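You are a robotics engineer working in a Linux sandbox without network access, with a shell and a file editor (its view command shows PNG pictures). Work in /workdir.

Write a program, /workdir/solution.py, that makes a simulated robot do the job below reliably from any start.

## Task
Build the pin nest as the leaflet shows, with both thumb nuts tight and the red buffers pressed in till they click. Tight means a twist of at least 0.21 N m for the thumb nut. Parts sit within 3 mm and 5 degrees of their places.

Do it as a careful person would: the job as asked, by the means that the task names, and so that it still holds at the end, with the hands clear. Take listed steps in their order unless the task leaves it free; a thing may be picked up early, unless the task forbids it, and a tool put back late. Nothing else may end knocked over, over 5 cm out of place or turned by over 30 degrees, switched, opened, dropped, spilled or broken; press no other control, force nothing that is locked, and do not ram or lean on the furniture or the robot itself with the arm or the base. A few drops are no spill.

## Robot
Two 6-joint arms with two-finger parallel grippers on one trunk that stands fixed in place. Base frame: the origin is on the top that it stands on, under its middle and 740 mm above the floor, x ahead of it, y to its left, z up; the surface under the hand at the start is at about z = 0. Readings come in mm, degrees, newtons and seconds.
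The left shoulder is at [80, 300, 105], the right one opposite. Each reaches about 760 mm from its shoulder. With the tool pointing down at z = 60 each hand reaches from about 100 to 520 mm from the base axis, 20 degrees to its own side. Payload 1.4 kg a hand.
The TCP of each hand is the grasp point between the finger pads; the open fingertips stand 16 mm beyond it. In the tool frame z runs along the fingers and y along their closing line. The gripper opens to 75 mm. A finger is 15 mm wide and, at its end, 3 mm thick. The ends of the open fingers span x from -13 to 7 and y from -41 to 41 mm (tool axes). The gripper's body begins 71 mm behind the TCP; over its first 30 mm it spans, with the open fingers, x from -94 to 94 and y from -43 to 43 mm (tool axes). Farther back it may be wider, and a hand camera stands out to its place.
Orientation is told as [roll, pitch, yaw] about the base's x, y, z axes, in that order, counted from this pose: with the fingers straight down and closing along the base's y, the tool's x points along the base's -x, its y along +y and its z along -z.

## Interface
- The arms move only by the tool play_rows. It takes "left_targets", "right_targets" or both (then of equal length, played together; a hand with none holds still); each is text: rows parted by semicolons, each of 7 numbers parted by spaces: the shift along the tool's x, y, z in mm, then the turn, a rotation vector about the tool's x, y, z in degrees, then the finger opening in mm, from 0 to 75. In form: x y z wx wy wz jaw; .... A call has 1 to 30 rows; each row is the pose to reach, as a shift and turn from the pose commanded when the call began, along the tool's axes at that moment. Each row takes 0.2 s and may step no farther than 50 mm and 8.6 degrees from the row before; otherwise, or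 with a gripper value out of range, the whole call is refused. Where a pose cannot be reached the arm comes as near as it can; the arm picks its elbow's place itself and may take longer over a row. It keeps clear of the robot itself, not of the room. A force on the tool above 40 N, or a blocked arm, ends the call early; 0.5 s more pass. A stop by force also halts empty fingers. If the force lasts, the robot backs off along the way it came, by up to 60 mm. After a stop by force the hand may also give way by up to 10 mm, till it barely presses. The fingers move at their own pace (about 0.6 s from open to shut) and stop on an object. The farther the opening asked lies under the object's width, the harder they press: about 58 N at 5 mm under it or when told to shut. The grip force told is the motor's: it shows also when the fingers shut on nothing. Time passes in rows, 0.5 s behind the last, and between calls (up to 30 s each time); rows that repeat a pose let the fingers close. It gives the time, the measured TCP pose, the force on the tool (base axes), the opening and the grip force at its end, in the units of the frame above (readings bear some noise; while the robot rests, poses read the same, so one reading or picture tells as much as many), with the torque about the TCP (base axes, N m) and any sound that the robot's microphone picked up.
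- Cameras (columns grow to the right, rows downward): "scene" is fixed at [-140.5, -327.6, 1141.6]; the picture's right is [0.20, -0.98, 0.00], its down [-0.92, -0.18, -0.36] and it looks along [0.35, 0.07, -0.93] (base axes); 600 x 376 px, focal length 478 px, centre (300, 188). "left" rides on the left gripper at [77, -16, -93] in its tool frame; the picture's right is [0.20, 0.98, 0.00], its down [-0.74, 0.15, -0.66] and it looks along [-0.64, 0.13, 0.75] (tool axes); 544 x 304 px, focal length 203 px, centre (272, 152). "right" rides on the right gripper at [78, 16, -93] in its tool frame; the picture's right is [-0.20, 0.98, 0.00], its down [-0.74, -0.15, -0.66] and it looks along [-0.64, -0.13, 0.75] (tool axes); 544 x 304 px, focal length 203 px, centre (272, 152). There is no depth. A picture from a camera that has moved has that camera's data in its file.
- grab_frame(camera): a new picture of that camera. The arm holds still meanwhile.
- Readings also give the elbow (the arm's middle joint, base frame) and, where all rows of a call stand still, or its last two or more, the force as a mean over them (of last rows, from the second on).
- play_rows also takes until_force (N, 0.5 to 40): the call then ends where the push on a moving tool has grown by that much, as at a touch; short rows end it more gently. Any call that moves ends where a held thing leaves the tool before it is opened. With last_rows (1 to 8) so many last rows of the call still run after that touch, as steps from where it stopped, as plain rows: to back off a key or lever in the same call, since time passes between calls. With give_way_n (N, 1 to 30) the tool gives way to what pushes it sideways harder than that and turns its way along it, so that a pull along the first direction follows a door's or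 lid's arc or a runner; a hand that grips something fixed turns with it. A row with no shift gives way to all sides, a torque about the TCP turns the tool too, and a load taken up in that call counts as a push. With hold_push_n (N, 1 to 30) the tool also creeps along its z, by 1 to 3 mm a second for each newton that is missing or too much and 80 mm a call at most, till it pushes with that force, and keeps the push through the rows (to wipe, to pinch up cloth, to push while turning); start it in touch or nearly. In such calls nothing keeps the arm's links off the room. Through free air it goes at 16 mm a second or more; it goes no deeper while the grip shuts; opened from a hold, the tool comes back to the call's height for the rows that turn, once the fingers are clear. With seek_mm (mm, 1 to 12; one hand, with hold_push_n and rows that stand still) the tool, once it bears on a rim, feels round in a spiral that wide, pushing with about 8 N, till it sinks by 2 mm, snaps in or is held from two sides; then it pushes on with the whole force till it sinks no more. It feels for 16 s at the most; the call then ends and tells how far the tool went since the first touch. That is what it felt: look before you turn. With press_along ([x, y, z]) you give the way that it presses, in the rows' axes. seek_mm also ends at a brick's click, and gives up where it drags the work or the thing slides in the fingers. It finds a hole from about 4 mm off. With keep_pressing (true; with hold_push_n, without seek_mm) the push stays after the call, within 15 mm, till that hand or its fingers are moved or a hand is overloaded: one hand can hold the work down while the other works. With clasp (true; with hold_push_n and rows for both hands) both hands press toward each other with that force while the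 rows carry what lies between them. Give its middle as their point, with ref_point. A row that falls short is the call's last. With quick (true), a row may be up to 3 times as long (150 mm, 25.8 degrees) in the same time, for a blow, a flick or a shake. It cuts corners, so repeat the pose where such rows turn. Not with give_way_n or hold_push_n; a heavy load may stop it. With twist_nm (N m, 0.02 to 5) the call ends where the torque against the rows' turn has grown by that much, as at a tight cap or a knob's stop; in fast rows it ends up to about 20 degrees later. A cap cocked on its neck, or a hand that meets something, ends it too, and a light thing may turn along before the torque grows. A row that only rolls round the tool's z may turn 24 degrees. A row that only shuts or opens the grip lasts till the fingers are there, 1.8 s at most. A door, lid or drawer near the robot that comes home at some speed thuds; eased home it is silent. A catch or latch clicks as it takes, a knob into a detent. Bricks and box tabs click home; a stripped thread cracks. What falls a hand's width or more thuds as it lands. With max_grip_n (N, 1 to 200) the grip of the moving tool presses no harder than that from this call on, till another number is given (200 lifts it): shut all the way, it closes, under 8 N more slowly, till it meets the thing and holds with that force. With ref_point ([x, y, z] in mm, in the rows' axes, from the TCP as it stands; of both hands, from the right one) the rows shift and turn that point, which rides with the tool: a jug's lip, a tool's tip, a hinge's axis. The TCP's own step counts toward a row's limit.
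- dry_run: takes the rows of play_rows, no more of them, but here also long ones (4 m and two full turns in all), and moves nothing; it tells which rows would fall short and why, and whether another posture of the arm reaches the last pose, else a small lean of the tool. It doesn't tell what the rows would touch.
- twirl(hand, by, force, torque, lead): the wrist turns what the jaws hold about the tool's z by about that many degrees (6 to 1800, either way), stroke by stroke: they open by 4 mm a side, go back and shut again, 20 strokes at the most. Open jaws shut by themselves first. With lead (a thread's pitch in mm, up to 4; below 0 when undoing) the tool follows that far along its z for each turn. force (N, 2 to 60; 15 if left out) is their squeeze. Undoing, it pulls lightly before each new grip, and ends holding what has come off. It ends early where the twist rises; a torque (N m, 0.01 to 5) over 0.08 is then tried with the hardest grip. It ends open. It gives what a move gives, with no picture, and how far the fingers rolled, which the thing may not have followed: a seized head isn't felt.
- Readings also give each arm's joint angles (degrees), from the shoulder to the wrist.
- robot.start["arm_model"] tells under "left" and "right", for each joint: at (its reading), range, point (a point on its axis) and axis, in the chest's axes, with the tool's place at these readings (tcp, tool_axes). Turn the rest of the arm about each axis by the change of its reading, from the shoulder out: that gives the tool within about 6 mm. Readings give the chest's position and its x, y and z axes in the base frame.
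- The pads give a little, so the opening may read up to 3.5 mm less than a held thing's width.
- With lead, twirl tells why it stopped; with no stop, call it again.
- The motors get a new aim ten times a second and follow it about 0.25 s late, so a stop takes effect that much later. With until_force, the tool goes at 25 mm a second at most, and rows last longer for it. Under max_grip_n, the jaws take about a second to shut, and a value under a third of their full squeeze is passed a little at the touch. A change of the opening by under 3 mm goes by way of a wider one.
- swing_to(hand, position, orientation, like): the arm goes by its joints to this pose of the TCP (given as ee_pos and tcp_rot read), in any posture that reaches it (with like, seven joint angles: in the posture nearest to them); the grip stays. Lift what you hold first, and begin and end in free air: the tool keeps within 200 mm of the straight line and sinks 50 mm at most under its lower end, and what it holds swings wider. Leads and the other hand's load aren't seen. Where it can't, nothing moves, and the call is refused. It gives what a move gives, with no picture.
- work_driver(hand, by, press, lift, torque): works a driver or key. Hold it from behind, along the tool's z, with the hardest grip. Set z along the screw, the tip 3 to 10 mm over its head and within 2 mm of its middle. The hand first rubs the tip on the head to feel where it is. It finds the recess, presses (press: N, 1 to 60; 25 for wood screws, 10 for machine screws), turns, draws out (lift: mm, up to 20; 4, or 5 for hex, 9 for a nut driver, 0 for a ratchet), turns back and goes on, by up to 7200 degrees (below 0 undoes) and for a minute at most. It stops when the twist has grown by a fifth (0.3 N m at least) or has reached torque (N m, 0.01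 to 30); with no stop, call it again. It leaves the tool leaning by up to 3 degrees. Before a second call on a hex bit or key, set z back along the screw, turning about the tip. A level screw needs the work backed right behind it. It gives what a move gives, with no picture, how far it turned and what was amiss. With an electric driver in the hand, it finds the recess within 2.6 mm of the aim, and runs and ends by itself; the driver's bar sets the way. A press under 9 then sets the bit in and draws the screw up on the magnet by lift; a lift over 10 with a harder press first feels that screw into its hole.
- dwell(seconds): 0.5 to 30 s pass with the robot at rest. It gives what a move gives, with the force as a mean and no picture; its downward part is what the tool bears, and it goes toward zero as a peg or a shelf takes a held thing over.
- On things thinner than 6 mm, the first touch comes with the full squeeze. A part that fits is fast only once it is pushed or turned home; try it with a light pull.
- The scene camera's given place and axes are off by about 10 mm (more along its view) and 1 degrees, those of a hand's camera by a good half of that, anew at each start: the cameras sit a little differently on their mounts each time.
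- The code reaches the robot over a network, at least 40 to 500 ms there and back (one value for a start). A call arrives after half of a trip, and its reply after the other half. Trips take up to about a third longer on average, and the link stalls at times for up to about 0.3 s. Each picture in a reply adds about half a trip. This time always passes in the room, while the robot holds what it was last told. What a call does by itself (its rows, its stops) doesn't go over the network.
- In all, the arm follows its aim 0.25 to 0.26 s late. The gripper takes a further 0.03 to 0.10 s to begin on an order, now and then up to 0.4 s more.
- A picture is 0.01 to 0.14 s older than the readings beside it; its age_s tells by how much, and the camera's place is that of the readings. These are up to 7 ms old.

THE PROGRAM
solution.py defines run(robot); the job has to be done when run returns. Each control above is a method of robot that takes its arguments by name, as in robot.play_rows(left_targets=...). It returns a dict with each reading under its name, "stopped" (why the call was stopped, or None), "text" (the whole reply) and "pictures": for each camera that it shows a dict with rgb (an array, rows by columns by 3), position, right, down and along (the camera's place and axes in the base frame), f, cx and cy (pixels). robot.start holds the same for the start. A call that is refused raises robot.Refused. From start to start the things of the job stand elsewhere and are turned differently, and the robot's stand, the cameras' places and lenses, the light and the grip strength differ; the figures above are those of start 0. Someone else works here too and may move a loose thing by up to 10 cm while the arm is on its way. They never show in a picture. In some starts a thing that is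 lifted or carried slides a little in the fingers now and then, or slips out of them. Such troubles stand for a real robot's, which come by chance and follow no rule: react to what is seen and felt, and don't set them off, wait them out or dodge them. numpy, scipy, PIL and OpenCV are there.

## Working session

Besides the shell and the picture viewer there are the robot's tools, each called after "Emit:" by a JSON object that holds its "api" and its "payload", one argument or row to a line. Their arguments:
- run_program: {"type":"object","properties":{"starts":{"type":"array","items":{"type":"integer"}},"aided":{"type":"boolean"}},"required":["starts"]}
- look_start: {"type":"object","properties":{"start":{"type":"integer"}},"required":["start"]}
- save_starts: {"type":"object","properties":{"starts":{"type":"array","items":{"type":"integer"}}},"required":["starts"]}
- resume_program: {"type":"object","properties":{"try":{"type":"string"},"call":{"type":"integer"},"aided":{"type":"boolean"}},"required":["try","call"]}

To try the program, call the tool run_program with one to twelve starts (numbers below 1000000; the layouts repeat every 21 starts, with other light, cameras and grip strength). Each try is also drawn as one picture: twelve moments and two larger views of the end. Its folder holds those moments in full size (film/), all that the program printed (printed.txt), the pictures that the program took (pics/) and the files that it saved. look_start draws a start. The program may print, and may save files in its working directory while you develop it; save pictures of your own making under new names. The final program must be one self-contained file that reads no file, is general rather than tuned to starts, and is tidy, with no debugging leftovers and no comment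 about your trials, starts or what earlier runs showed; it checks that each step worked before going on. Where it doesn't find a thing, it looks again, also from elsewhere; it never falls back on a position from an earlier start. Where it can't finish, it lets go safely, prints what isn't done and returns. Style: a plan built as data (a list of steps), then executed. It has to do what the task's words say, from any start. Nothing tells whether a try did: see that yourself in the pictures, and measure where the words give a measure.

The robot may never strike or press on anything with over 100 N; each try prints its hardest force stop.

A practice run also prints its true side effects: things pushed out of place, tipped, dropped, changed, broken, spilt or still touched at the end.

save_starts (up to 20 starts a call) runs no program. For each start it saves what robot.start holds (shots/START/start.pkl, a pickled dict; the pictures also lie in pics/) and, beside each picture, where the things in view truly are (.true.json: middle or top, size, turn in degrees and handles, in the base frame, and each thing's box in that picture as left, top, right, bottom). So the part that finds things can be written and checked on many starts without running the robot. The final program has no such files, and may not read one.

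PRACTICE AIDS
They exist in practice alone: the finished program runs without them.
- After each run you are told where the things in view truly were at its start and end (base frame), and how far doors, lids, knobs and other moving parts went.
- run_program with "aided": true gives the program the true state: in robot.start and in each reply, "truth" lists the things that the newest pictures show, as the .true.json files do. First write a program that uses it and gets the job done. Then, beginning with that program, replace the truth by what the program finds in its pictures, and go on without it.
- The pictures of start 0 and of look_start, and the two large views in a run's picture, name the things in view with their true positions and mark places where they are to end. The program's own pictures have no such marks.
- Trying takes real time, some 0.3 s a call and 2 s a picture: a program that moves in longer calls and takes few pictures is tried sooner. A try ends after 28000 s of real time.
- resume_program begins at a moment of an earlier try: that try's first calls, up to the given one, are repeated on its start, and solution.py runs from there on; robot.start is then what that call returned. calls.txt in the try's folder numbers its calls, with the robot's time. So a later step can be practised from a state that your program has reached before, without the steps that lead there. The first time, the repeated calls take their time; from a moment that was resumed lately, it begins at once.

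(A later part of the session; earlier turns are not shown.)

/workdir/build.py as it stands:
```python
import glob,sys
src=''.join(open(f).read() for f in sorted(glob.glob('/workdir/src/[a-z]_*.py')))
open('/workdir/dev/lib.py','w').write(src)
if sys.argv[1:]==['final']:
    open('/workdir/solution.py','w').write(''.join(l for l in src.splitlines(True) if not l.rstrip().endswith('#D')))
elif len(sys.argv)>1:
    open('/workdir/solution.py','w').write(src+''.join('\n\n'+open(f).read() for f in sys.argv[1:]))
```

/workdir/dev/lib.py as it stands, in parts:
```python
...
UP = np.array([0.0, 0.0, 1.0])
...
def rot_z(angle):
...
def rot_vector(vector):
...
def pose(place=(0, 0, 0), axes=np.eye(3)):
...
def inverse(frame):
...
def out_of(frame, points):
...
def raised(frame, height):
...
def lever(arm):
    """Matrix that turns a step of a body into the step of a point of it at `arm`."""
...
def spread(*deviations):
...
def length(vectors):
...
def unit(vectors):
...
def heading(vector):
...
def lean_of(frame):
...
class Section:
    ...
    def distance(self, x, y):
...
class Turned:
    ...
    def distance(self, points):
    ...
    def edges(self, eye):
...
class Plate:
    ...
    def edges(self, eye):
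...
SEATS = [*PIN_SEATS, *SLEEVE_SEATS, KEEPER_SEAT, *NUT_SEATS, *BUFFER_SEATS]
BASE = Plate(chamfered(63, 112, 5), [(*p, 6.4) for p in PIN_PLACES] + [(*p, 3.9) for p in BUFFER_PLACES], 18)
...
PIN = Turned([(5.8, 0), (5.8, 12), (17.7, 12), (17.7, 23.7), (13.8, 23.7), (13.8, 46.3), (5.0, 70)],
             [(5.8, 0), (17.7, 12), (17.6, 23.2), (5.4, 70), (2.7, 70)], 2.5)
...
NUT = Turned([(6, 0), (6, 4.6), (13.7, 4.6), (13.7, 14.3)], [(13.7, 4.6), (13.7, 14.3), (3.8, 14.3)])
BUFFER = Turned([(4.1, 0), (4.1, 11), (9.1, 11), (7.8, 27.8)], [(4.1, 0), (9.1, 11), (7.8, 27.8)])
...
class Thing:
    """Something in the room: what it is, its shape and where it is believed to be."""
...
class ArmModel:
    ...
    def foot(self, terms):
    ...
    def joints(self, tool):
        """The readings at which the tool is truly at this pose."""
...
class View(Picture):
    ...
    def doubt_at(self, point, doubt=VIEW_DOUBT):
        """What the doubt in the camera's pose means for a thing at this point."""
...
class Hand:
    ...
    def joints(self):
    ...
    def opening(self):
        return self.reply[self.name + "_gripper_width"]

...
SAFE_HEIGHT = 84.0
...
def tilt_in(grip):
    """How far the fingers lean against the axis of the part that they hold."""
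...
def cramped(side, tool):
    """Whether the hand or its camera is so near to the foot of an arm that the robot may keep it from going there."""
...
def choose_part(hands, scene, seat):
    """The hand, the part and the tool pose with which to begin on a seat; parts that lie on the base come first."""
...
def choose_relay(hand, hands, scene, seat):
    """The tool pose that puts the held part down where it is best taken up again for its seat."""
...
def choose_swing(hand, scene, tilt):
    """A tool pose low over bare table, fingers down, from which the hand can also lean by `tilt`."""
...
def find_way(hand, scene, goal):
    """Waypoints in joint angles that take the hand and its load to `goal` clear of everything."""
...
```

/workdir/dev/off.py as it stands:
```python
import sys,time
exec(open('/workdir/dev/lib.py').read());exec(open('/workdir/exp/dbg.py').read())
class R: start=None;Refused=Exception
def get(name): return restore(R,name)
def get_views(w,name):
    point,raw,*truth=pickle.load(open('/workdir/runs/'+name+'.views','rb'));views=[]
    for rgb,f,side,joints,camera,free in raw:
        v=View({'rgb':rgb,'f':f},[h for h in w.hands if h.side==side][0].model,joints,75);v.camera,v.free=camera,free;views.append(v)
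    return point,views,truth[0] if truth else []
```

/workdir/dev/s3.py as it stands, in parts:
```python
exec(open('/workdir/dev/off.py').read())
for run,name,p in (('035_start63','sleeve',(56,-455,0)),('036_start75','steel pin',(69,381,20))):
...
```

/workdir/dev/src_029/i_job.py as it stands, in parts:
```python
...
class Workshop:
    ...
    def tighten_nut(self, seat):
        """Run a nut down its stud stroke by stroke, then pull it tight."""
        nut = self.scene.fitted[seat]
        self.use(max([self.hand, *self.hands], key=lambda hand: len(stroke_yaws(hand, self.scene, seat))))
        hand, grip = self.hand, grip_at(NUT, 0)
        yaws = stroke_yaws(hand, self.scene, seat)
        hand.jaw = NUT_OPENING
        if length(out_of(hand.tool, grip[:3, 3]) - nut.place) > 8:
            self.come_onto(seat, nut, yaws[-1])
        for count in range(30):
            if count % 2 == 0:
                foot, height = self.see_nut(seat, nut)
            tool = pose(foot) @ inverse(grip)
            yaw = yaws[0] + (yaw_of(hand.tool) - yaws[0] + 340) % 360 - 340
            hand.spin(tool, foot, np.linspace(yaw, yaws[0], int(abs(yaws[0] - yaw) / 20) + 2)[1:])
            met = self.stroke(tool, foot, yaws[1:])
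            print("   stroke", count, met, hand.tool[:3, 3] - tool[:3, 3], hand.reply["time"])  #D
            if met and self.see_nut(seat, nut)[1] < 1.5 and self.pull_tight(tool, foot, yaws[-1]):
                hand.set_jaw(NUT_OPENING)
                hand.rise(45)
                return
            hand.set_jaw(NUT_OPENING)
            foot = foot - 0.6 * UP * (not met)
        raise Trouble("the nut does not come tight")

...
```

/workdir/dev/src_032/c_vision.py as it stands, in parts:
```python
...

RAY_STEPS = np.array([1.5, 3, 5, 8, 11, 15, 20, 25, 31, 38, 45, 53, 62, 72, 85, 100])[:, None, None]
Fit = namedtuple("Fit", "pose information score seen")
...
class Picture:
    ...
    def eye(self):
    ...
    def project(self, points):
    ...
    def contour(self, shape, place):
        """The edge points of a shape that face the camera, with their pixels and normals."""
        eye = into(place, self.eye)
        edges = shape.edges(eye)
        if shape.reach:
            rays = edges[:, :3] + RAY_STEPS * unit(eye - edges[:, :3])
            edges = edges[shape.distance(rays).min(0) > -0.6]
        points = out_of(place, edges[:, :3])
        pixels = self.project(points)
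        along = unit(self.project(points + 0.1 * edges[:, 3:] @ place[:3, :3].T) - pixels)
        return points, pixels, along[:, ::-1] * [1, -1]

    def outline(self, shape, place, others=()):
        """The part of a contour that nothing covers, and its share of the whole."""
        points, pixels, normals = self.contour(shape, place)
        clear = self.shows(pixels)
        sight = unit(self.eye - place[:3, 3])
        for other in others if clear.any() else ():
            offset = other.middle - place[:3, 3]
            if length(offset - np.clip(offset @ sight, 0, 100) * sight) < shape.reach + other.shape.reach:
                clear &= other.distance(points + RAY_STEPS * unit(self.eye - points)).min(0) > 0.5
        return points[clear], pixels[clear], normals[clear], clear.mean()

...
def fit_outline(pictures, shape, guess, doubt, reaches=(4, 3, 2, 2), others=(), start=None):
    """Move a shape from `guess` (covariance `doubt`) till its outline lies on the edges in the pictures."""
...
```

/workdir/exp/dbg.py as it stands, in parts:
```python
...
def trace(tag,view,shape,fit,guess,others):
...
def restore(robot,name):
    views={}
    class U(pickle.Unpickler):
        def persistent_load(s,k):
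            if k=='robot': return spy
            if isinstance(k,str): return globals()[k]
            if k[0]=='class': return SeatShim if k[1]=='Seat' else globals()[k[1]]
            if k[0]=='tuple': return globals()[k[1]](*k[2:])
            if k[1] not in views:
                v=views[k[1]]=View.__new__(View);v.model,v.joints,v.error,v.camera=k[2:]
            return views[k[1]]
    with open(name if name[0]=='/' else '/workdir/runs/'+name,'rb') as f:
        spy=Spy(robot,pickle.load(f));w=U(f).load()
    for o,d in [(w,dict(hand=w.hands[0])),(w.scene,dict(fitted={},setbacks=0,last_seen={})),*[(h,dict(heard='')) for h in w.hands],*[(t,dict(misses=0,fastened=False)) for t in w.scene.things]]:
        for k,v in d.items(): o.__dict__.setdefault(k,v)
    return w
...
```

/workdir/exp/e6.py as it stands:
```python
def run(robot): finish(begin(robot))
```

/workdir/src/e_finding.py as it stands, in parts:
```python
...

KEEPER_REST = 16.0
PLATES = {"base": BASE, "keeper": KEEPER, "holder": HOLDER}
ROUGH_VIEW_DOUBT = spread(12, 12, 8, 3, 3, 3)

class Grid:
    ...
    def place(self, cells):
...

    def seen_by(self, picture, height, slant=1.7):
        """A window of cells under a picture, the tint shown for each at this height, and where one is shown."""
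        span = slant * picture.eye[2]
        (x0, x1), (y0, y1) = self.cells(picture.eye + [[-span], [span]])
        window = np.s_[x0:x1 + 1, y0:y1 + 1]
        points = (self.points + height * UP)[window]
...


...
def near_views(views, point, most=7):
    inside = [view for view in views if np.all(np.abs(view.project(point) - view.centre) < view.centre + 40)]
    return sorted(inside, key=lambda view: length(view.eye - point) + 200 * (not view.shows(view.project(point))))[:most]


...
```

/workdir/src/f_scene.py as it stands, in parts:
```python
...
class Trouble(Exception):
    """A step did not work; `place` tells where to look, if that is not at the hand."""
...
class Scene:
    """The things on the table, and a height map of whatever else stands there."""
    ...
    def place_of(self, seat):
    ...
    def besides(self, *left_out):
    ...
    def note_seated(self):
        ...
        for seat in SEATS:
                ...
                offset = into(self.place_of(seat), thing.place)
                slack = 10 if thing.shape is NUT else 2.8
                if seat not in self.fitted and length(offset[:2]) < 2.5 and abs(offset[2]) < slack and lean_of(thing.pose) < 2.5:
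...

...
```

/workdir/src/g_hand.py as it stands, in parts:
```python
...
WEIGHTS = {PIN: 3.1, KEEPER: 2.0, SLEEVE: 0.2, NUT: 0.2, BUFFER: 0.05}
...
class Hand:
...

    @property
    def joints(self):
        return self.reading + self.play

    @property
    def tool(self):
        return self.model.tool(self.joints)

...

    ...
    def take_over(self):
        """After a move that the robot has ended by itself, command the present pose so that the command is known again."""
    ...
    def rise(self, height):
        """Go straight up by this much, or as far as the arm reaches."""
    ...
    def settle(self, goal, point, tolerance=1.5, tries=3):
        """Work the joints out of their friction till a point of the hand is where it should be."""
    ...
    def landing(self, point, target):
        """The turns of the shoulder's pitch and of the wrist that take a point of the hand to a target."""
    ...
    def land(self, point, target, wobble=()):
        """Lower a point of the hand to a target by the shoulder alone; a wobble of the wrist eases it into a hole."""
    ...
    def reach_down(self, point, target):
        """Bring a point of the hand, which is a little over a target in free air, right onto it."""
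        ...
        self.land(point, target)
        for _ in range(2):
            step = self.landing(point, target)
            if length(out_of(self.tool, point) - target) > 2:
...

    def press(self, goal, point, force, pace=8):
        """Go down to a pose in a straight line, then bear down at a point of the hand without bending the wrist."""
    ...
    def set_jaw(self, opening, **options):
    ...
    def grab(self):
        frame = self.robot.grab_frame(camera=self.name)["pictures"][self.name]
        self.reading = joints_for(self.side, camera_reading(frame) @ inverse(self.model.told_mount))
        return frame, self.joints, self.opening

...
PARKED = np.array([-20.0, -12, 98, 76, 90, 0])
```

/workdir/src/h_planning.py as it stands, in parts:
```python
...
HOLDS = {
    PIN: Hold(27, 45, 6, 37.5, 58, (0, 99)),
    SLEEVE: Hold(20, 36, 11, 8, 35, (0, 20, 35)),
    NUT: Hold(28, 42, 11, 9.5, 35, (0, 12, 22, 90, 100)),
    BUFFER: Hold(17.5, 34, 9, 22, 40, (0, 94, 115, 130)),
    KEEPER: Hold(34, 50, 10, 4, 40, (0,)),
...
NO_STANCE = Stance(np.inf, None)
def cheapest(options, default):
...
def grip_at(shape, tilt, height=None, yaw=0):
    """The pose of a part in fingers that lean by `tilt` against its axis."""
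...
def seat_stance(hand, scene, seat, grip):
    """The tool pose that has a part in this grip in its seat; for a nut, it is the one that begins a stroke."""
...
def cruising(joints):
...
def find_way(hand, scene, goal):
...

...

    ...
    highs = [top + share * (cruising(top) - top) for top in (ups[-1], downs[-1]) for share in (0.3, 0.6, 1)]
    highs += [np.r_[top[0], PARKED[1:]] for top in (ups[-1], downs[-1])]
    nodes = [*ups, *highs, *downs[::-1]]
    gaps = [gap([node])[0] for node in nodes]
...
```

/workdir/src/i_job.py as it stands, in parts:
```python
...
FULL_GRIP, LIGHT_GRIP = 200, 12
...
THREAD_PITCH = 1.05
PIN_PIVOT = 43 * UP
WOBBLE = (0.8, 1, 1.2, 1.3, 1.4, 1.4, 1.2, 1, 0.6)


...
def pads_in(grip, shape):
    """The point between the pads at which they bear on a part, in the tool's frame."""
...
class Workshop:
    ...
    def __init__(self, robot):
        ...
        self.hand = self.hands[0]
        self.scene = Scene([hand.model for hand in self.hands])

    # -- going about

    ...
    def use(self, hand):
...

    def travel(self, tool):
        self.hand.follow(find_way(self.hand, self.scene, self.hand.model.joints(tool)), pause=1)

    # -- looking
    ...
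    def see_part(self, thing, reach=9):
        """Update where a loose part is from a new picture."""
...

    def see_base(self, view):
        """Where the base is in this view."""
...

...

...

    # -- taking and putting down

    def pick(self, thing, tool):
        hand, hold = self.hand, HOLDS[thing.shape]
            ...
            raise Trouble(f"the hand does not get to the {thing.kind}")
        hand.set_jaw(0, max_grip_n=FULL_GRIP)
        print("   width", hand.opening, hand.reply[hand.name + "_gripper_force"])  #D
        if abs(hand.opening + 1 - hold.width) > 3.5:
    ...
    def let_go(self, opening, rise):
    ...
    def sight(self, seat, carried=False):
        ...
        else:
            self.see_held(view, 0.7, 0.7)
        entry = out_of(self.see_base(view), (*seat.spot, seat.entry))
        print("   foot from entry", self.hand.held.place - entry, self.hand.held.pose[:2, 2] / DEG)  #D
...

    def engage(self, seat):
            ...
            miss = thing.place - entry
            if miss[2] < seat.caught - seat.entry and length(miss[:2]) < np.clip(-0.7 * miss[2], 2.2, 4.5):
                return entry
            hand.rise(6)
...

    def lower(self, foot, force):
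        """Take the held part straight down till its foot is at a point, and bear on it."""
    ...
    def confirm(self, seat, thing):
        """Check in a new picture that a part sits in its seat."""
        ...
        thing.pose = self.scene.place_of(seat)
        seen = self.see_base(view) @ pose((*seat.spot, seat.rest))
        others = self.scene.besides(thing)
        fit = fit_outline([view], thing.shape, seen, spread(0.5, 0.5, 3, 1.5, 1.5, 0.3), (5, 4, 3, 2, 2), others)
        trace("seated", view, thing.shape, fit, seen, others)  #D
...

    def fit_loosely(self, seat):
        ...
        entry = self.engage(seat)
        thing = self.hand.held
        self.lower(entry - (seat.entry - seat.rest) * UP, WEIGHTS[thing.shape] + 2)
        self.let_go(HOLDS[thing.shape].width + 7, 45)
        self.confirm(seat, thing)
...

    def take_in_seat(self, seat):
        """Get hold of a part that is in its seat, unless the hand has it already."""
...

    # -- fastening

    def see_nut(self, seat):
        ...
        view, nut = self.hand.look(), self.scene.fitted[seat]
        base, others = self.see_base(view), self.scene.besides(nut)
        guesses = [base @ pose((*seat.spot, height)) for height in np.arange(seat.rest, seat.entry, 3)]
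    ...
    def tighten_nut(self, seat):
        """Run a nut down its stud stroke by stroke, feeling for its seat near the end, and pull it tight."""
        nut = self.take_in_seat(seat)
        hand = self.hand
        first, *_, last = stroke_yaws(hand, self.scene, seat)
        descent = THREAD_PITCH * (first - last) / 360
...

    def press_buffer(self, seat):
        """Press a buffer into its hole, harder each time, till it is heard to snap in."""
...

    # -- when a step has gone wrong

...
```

```bash
cd /workdir; cp -r src dev/src_034; python3 - <<'E'
import re
def sub(f,a,b,n=1):
    p='/workdir/src/'+f;s=open(p).read();assert s.count(a)>=1,(f,a);assert n==0 or s.count(a)==n,(f,a,s.count(a));open(p,'w').write(s.replace(a,b))
sub('c_vision.py','62, 72, 85, 100])[:, None, None]','62, 72, 85, 100, 115, 130, 150, 170, 190])[:, None, None]')
sub('c_vision.py','rays = edges[:, :3] + RAY_STEPS * unit','rays = edges[:, :3] + RAY_STEPS[:16] * unit')
sub('c_vision.py','''        sight = unit(self.eye - place[:3, 3])
''','''        sight = unit(self.eye - place[:3, 3])
        rays = points + np.minimum(RAY_STEPS, length(self.eye - points)[:, None]) * unit(self.eye - points)
''')
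sub('c_vision.py','np.clip(offset @ sight, 0, 100)','np.clip(offset @ sight, 0, RAY_STEPS.max())')
sub('c_vision.py','other.distance(points + RAY_STEPS * unit(self.eye - points)).min(0)','other.distance(rays).min(0)')
sub('e_finding.py','''    inside = [view for view in views if np.all(np.abs(view.project(point) - view.centre) < view.centre + 40)]
''','''    steep = [view for view in views if length((point - view.eye)[:2]) < MOST_SLANT * view.eye[2]]
    inside = [view for view in steep if np.all(np.abs(view.project(point) - view.centre) < view.centre + 40)]
''')
sub('e_finding.py','def seen_by(self, picture, height, slant=1.7):','def seen_by(self, picture, height):')
sub('e_finding.py','span = slant * picture.eye[2]','span = MOST_SLANT * picture.eye[2]')
sub('e_finding.py','KEEPER_REST = 16.0\n','KEEPER_REST = 16.0\nMOST_SLANT = 1.7\n')
sub('f_scene.py','slack = 10 if thing.shape is NUT else 2.8','slack = {NUT: 10, BUFFER: 7.5}.get(thing.shape, 2.8)')
sub('g_hand.py','''    @property
    def twist(self):''','''    @property
    def snapped(self):
        """Whether a catch was heard to take, and not to give again since."""
        return max(self.heard.rfind("snap"), self.heard.rfind("click")) > self.heard.rfind("pop")

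    @property
    def twist(self):''')
sub('g_hand.py','''        frame = self.robot.grab_frame(camera=self.name)["pictures"][self.name]
''','''        reply = self.robot.grab_frame(camera=self.name)
        frame = reply["pictures"][self.name]
        self.heard += reply["text"].partition("heard:")[2]
''')
sub('g_hand.py','''        for _ in range(2):
            step = self.landing(point, target)''','''        for _ in range(3):
            step = self.landing(point, target)''')
sub('h_planning.py','''    highs += [np.r_[top[0], PARKED[1:]] for top in (ups[-1], downs[-1])]
''','''    for top, other in itertools.permutations((ups[-1], downs[-1])):
        aside = cruising(np.r_[min(top[0], 40), top[1:]])
        highs += [np.r_[top[0], PARKED[1:]], np.r_[top[:5], other[5]], aside, np.r_[aside[:5], other[5]]]
''')
sub('i_job.py','''        self.scene = Scene([hand.model for hand in self.hands])
''','''        self.scene = Scene([hand.model for hand in self.hands])
        self.base_seen = None
''')
sub('i_job.py','''    def travel(self, tool):
''','''    def travel(self, tool):
        self.base_seen = None
''')
s=open('/workdir/src/i_job.py').read()
a=s.index('    def see_base(self');b=s.index('    # -- taking and putting down')
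s=s[:a]+'''    def neighbours(self, thing):
        """The other things, shifted as the base is in the pictures taken since the hand came here."""
        move = np.eye(4) if self.base_seen is None else self.base_seen @ inverse(self.scene.base.pose)
        return [other if other is self.hand.held else Thing(other.kind, other.shape, move @ other.pose)
                for other in self.scene.besides(thing)]

    def see_base(self, view):
        """Where the base is in this view, or in the one before it if this shows too little."""
        base, first = self.scene.base, self.base_seen is None
        guess, others = base.pose if first else self.base_seen, self.neighbours(base)
        fit = fit_outline([view], BASE, guess, 4 * view.doubt_at(base.place), (6, 4, 3, 2, 2), others)
        trace("base", view, BASE, fit, guess, others)  #D
        if fit.score > 0.5:
            self.base_seen = fit.pose
        elif first or fit.seen > 0.25:
            raise Trouble("the base is not where it was")
        return self.base_seen

    def see_held(self, view, shift=1.5, sink=2.5, slides=(0,), turns=(0,), pivot=None, least=0.4):
        """Update where the held part sits in the fingers, in which it may have slid down or turned by the given amounts."""
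        hand = self.hand
        tool, thing = hand.tool, hand.held
        others = [other for other in self.neighbours(thing) if other.shape is PIN]
        pads = out_of(tool, pads_in(hand.grip, thing.shape) if pivot is None else out_of(hand.grip, pivot))
        axes = np.kron(np.eye(2), tool[:3, :3])
        slack = axes @ spread(0.1, 0.1, 0.1, 0.7, 4, 1) @ axes.T + spread(shift, shift, sink, 0, 0, 0)
        fits = []
        for slide, turn in itertools.product(slides, turns):
            guess = pose(pads - slide * UP, rot_vector(turn * tool[:3, 1])) @ pose(-pads) @ tool @ hand.grip
            to_part = lever(guess[:3, 3] - pads + slide * UP)
            fit = fit_outline([view], thing.shape, guess, to_part @ slack @ to_part.T, (8, 6, 4, 3, 2, 2), others)
            fits.append((0.04 * (slide > 0) + 0.04 * (turn != 0) - fit.score, fit))
        fit = cheapest(fits, None)[1]
        trace("held", view, thing.shape, fit, tool @ hand.grip, others)  #D
        if fit.score > least:
            hand.grip = inverse(tool) @ fit.pose
        elif fit.seen > 0.15:
            raise Trouble(f"the {thing.kind} is not in the fingers as it was")
        thing.pose = tool @ hand.grip

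    def see_carried(self, view):
        try:
            self.see_held(view, slides=(0, 4, 8), turns=(0, 10, -10), least=0.5)
        except Trouble:
            self.see_held(view, 3, 3, slides=range(0, 25, 6), turns=range(-48, 49, 12))

'''+s[b:]
a=s.index('    def pick(self');b=s.index('        hand.set_jaw(0, max_grip_n=FULL_GRIP)\n        print("   width"')
s=s[:a]+'''    def come_down(self, thing, tool, opening):
        """Bring the hand to a pose at a part, looking at the part on the way."""
        hand, grip = self.hand, inverse(tool) @ thing.pose
        pads = pads_in(grip, thing.shape)
        hand.jaw = opening
        self.travel(raised(tool, HOLDS[thing.shape].hover))
        self.see_part(thing)
        above = raised(thing.pose @ inverse(grip), 7)
        hand.slide(above)
        hand.settle(above, pads, 4)
        self.see_part(thing, 3)
        target = out_of(thing.pose @ inverse(grip), pads)
        hand.reach_down(pads, target)
        print("   off by", out_of(hand.tool, pads) - target)  #D
        if length(out_of(hand.tool, pads) - target) > 3.5:
            raise Trouble(f"the hand does not get to the {thing.kind}")

    def pick(self, thing, tool):
        hand, hold = self.hand, HOLDS[thing.shape]
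        thing.misses += 1
        self.come_down(thing, tool, hold.opening)
'''+s[b:]
a=s.index('    def take_in_seat(self');b=s.index('    # -- fastening')
s=s[:a]+'''    def hand_to_seat(self, seat, grips):
        """Go on with the hand that best gets at the part in a seat in one of these grips; tells the tool's pose there."""
        scene = self.scene
        stances = [(*seat_stance(hand, scene, seat, grip), hand) for hand in self.hands for grip in grips]
        _, tool, hand = cheapest(stances, (*NO_STANCE, None))
        if hand is None:
            raise Trouble(f"no hand can get at the {seat.kind}")
        self.use(hand)
        return raised(tool, scene.fitted[seat].place[2] - scene.place_of(seat)[2, 3])

'''+s[b:]
s=s.replace('''        nut = self.take_in_seat(seat)
        hand = self.hand
''','''        nut = self.scene.fitted[seat]
        if self.hand.held is not nut:
            self.pick(nut, self.hand_to_seat(seat, [grip_at(NUT, 0)]))
        hand = self.hand
''')
a=s.index('    def press_buffer(self');b=s.index('    # -- when a step has gone wrong')
s=s[:a]+'''    def push_with_fingertips(self, seat):
        """Bear on the top of a buffer with shut fingers, harder each time, till it is heard to snap in."""
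        buffer, over_it = self.scene.fitted[seat], BUFFER.height + FINGERTIP + 1 - HOLDS[BUFFER].depth
        tool = self.hand_to_seat(seat, [grip_at(BUFFER, 0, over_it)])
        hand = self.hand
        hand.heard = ""
        self.come_down(buffer, tool, 0)
        goal = raised(hand.tool, self.scene.place_of(seat)[2, 3] - buffer.place[2] - 1)
        for force in (12, 20, 28):
            if not hand.snapped:
                hand.press(goal, FINGERTIP * UP, force)
                print("   pushed", hand.tool[:3, 3] - goal[:3, 3], hand.reply[hand.name + "_force"], hand.heard)  #D
        hand.rise(35)
        hand.set_jaw(HOLDS[BUFFER].opening)

    def press_buffer(self, seat):
        """Press a buffer into its hole till it clicks: as it is held, or else from above."""
        buffer, hand = self.scene.fitted[seat], self.hand
        if hand.held is buffer:
            if not hand.snapped:
                self.lower(out_of(self.base_seen, (*seat.spot, seat.rest)), 15)
                hand.take_over()
            self.let_go(HOLDS[BUFFER].width + 7, 45)
        else:
            self.push_with_fingertips(seat)
        buffer.fastened = self.hand.snapped
        if not buffer.fastened:
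            raise Trouble("the buffer has not clicked")
        self.confirm(seat, buffer)

'''+s[b:]
s=s.replace('''            self.see_held(view, 0.7, 0.7)
''','''            self.see_held(view, 0.7, 0.7, least=0.3)
''')
s=s.replace('''            if miss[2] < seat.caught - seat.entry and length(miss[:2]) < np.clip(-0.7 * miss[2], 2.2, 4.5):
''','''            if hand.snapped or miss[2] < seat.caught - seat.entry and length(miss[:2]) < np.clip(-0.7 * miss[2], 2.2, 4.5):
''')
s=s.replace('''        thing = self.hand.held
        self.lower(entry - (seat.entry - seat.rest) * UP, WEIGHTS[thing.shape] + 2)
''','''        hand, thing, foot = self.hand, self.hand.held, entry - (seat.entry - seat.rest) * UP
        self.lower(foot, WEIGHTS[thing.shape] + 2)
        if out_of(hand.tool, hand.grip[:3, 3])[2] > foot[2] + 2:
            hand.land(hand.grip[:3, 3], foot - 5 * UP, WOBBLE)
            print("   eased", out_of(hand.tool, hand.grip[:3, 3]) - foot)  #D
''')
s=s.replace('''        seen = self.see_base(view) @ pose((*seat.spot, seat.rest))
        others = self.scene.besides(thing)
''','''        seen = self.see_base(view) @ pose((*seat.spot, seat.rest))
        others = self.neighbours(thing)
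''')
s=s.replace('base, others = self.see_base(view), self.scene.besides(nut)','base, others = self.see_base(view), self.neighbours(nut)')
s=s.replace('PIN_PIVOT = 43 * UP\n','PIN_PIVOT = 43 * UP\nFINGERTIP = 15.3\n')
open('/workdir/src/i_job.py','w').write(s)
E
sed -i "s/(w,dict(hand=w.hands\[0\]))/(w,dict(hand=w.hands[0],base_seen=None))/" exp/dbg.py
python3 build.py; python3 dev/w1.py | grep -v "^   [0-9]" | cut -c1-200; (python3 dev/s1.py 035_start63 > v/s1a.txt 2>&1 &) ; python3 dev/s1.py 036_start75; sleep 3; cat v/s1a.txt
```

```text
x0211 left [ 60.24  31.99  64.26  70.39  70.71 -55.88] [261.75 -88.9  111.26] steel pin 3
   relay 0 53.256363342604345 [127.27 -26.27  41.29]
 goal [127.27 -26.27  66.29] [ 79.97  15.29  97.67  69.55 106.8  107.37]
[array([ 60.18,  33.32,  56.37,  76.97,  70.7 , -55.94]), array([ 40.  ,  -5.  ,  90.  ,  78.  ,  90.  , 107.21]), array([ 79.81,  14.42,  87.39,  80.66, 106.81, 107.21]), array([ 79.97,  15.29,  97.6
x0683 right [ 75.36  23.33  80.01  77.74  93.46 -91.51] [204.37  43.39 110.67] buffer 8
   relay 0 36.18255758489319 [130.18  -0.51  31.16]
 goal [130.18  -0.51  56.16] [ 66.25   5.75 114.65  57.81  84.98 105.03]
[array([ 75.3 ,  23.62,  73.91,  83.55,  93.46, -91.56]), array([ 40.  ,  -5.  ,  90.  ,  78.  ,  90.  , 104.77]), array([ 66.06,   3.35,  99.97,  74.9 ,  84.98, 104.84]), array([ 66.25,   5.75, 114.6
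x0359 left [ 81.85  23.73 101.95  68.04  97.26  18.4 ] [107.9   48.43  25.18] steel pin 6
 goal [130.   0.  68.] [ 69.01   4.52 111.72  61.46  89.03 110.98]
[array([81.61, 19.52, 90.26, 83.93, 97.32, 18.18]), array([40.  , -5.  , 90.  , 78.  , 90.  , 18.18]), array([ 68.83,   3.13, 101.76,  72.81,  89.03, 110.8 ]), array([ 69.01,   4.52, 111.72,  61.46,  
036_start75 off [-0.  2. -0.] missing {} [] lowest [(0.56, 'steel pin', 2), (0.56, 'steel pin', 2), (0.56, 'steel pin', 2)] far 3
035_start63 off [-8. -0. -0.] missing {} [] lowest [(0.69, 'steel pin', 1), (0.7, 'steel pin', 2), (0.72, 'steel pin', 1)] far 3
```

```bash
cd /workdir; cat > dev/p3.py <<'E'
exec(open('/workdir/dev/off.py').read())
def plan(run):
    w=get(run+'/s0.pkl');sc=w.scene;out=[];t0=time.time()
    def go(hand,tool):
        g=hand.model.joints(tool);find_way(hand,sc,g);hand.reading=g;hand.play=np.zeros(6)
    def put(hand,tool): hand.reading=hand.model.joints(tool)
    for seat in SEATS:
        note=''
        try:
            for _ in range(4):
                hand,thing,tool=choose_part(w.hands,sc,seat)
                if hand is not w.hand: find_way(w.hand,sc,PARKED);w.hand.reading=PARKED.copy();w.hand=hand
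                hold=HOLDS[thing.shape];hand.jaw=hold.opening;go(hand,raised(tool,hold.hover));put(hand,tool)
                hand.held,hand.grip=thing,inverse(tool)@thing.pose;hand.jaw=0;hand.reply=dict(hand.reply);hand.reply[hand.name+'_gripper_width']=hold.width
                note+=hand.name[0]+'%.0f'%tilt_in(hand.grip)+'C'*int(cramped(hand.side,tool))
                if thing.shape is PIN and abs(tilt_in(hand.grip))>48:
                    way=np.sign(tilt_in(hand.grip));go(hand,choose_swing(hand,sc,-40*way));hand.grip=grip_at(PIN,-9 if way>0 else 20,45);note+='S'
                st=seat_stance(hand,sc,seat,hand.grip)
                if st.tool is not None: break
                tool=choose_relay(hand,w.hands,sc,seat);go(hand,raised(tool,25));thing.pose=tool@hand.grip;hand.held=None;put(hand,raised(tool,hold.hover));note+='>'
                if lean_of(thing.pose)<45: thing.pose=pose(thing.place*[1,1,0],rot_z(heading(thing.pose[:3,0])))
            go(hand,raised(st.tool,SAFE_HEIGHT-seat.rest));thing.pose=sc.place_of(seat);hand.held=None;sc.fitted[seat]=thing;put(hand,raised(st.tool,45))
            note+='(%.0f)'%st.cost
        except Trouble as t: note+='!!'+str(t);w.hand.held=None
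        out.append(note)
    return ' '.join(out)+' t%.0f'%(time.time()-t0)
for run in sys.argv[1:]:
    so=sys.stdout;sys.stdout=io.StringIO()
    try: r=plan(run)
    finally: sys.stdout=so
    print(run,r,flush=True)
E
(python3 dev/p3.py 035_start63 035_start69 035_start71 035_start72 035_start73 035_start74 036_start75 > v/s1a.txt 2>&1 &) ; python3 dev/p3.py 036_start76 036_start77 036_start78 036_start80 036_start81 036_start82 036_start83; sleep 20; cat v/s1a.txt
```

```text
036_start76 l10(6) l0(12) l0(10) l10(7) l-0(12) l-0(17) l20(15) r-0(29) l20(25) r10(10) l-0(21) l0(19) l-0(17) l-0(15) t30
036_start77 r10(6) r-0(10) r-0(9) r10(9) r30(15) r-20(21) r112S(19) r-0(22) r-0(22) r-0(16) r-0(19) r0(19) r0(15) r0(15) t38
036_start78 r10(6) r10(7) r10(8) r20(15) r38(10) l-124S(12) l-10C(25) r0(22) r-0(25) r-0(10) r-0(19) r-0(20) r-0(15) r-0(17) t34
036_start80 l38(6) r0(8) r0(9) r-0(11) r20(14) r30(10) r-10(19) r0(22) r-0(22) r-0(10) r0(19) r0(19) r-0(15) r-0(15) t30
036_start81 l10(10) r10(7) r10(9) l20(8) r20(13) l20(14) l20(14) r0(23) r0(32) r0(12) r-0(19) r-0C(27) r0(15) r-0(22) t27
036_start82 l10(6) l0(11) l0(9) l-0(10) l-0(11) l-0(17) l20(15) r0(26) l-0(22) r0(14) r0(20) l-0(19) l0(16) l20(21) t34
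036_start83 r30(7) r-0(10) r10(7) r10(12) r20(14) r38(9) l30(15) r-0(23) r0(24) r0(11) r-0(20) r0(20) r-0(15) r0C(16) t32
035_start63 r0(7) r-0(9) r-0(8) r-0(9) r-10(14) r10(18) r20(14) r-0(22) r-0(22) r0(16) r-0(19) r0C(19) r0(15) r-0(15) t38
035_start69 l10(7) l10(9) l10(11) l20(8) r20(12) l-0(22) l20(14) r-0(23) r20(26) r-0(12) r0(20) l0(20) r0(15) r10(21) t23
035_start71 l0(7) l-0(10) l-0(9) l0(10) l10(13) l-10(18) l-0C(31) l0(23) l0(22) l0(14) l0(19) l-0(19) l-0(15) l-10(20) t33
035_start72 r20(6) r-0(7) r-0(8) r-0(10) r-0(16) r20(13) l30(15) r-0(22) r0(22) r-0(9) r0(19) r-0(19) r0(14) r-0(14) t29
035_start73 l112S(20) r0(11) r10(8) r-0(13) r20(13) l20(14) l20(14) r-0(22) r-20(56) r0(11) r0(19) r0(21) r0(15) r-20(26) t34
035_start74 l-0(23) r10(8) l10(12) l20(8) l20(14) l10(19) l10C(21) r-0(23) l-0(24) r-0(11) r0(19) r0>l-0(20) r-0(15) l0(16) t36
```

```bash
cd /workdir; sleep 15; tail -1 v/s1a.txt; python3 build.py exp/dbg.py exp/e6.py
```

```text
036_start75 l0(8) l-0(11) l0(9) l10(6) l119S(16) l-0C(16) l0C(16) r0(24) l-0(22) r-0(12) r-0(21) r-20>l-0(19) r0(16) l-0(14) t52
```

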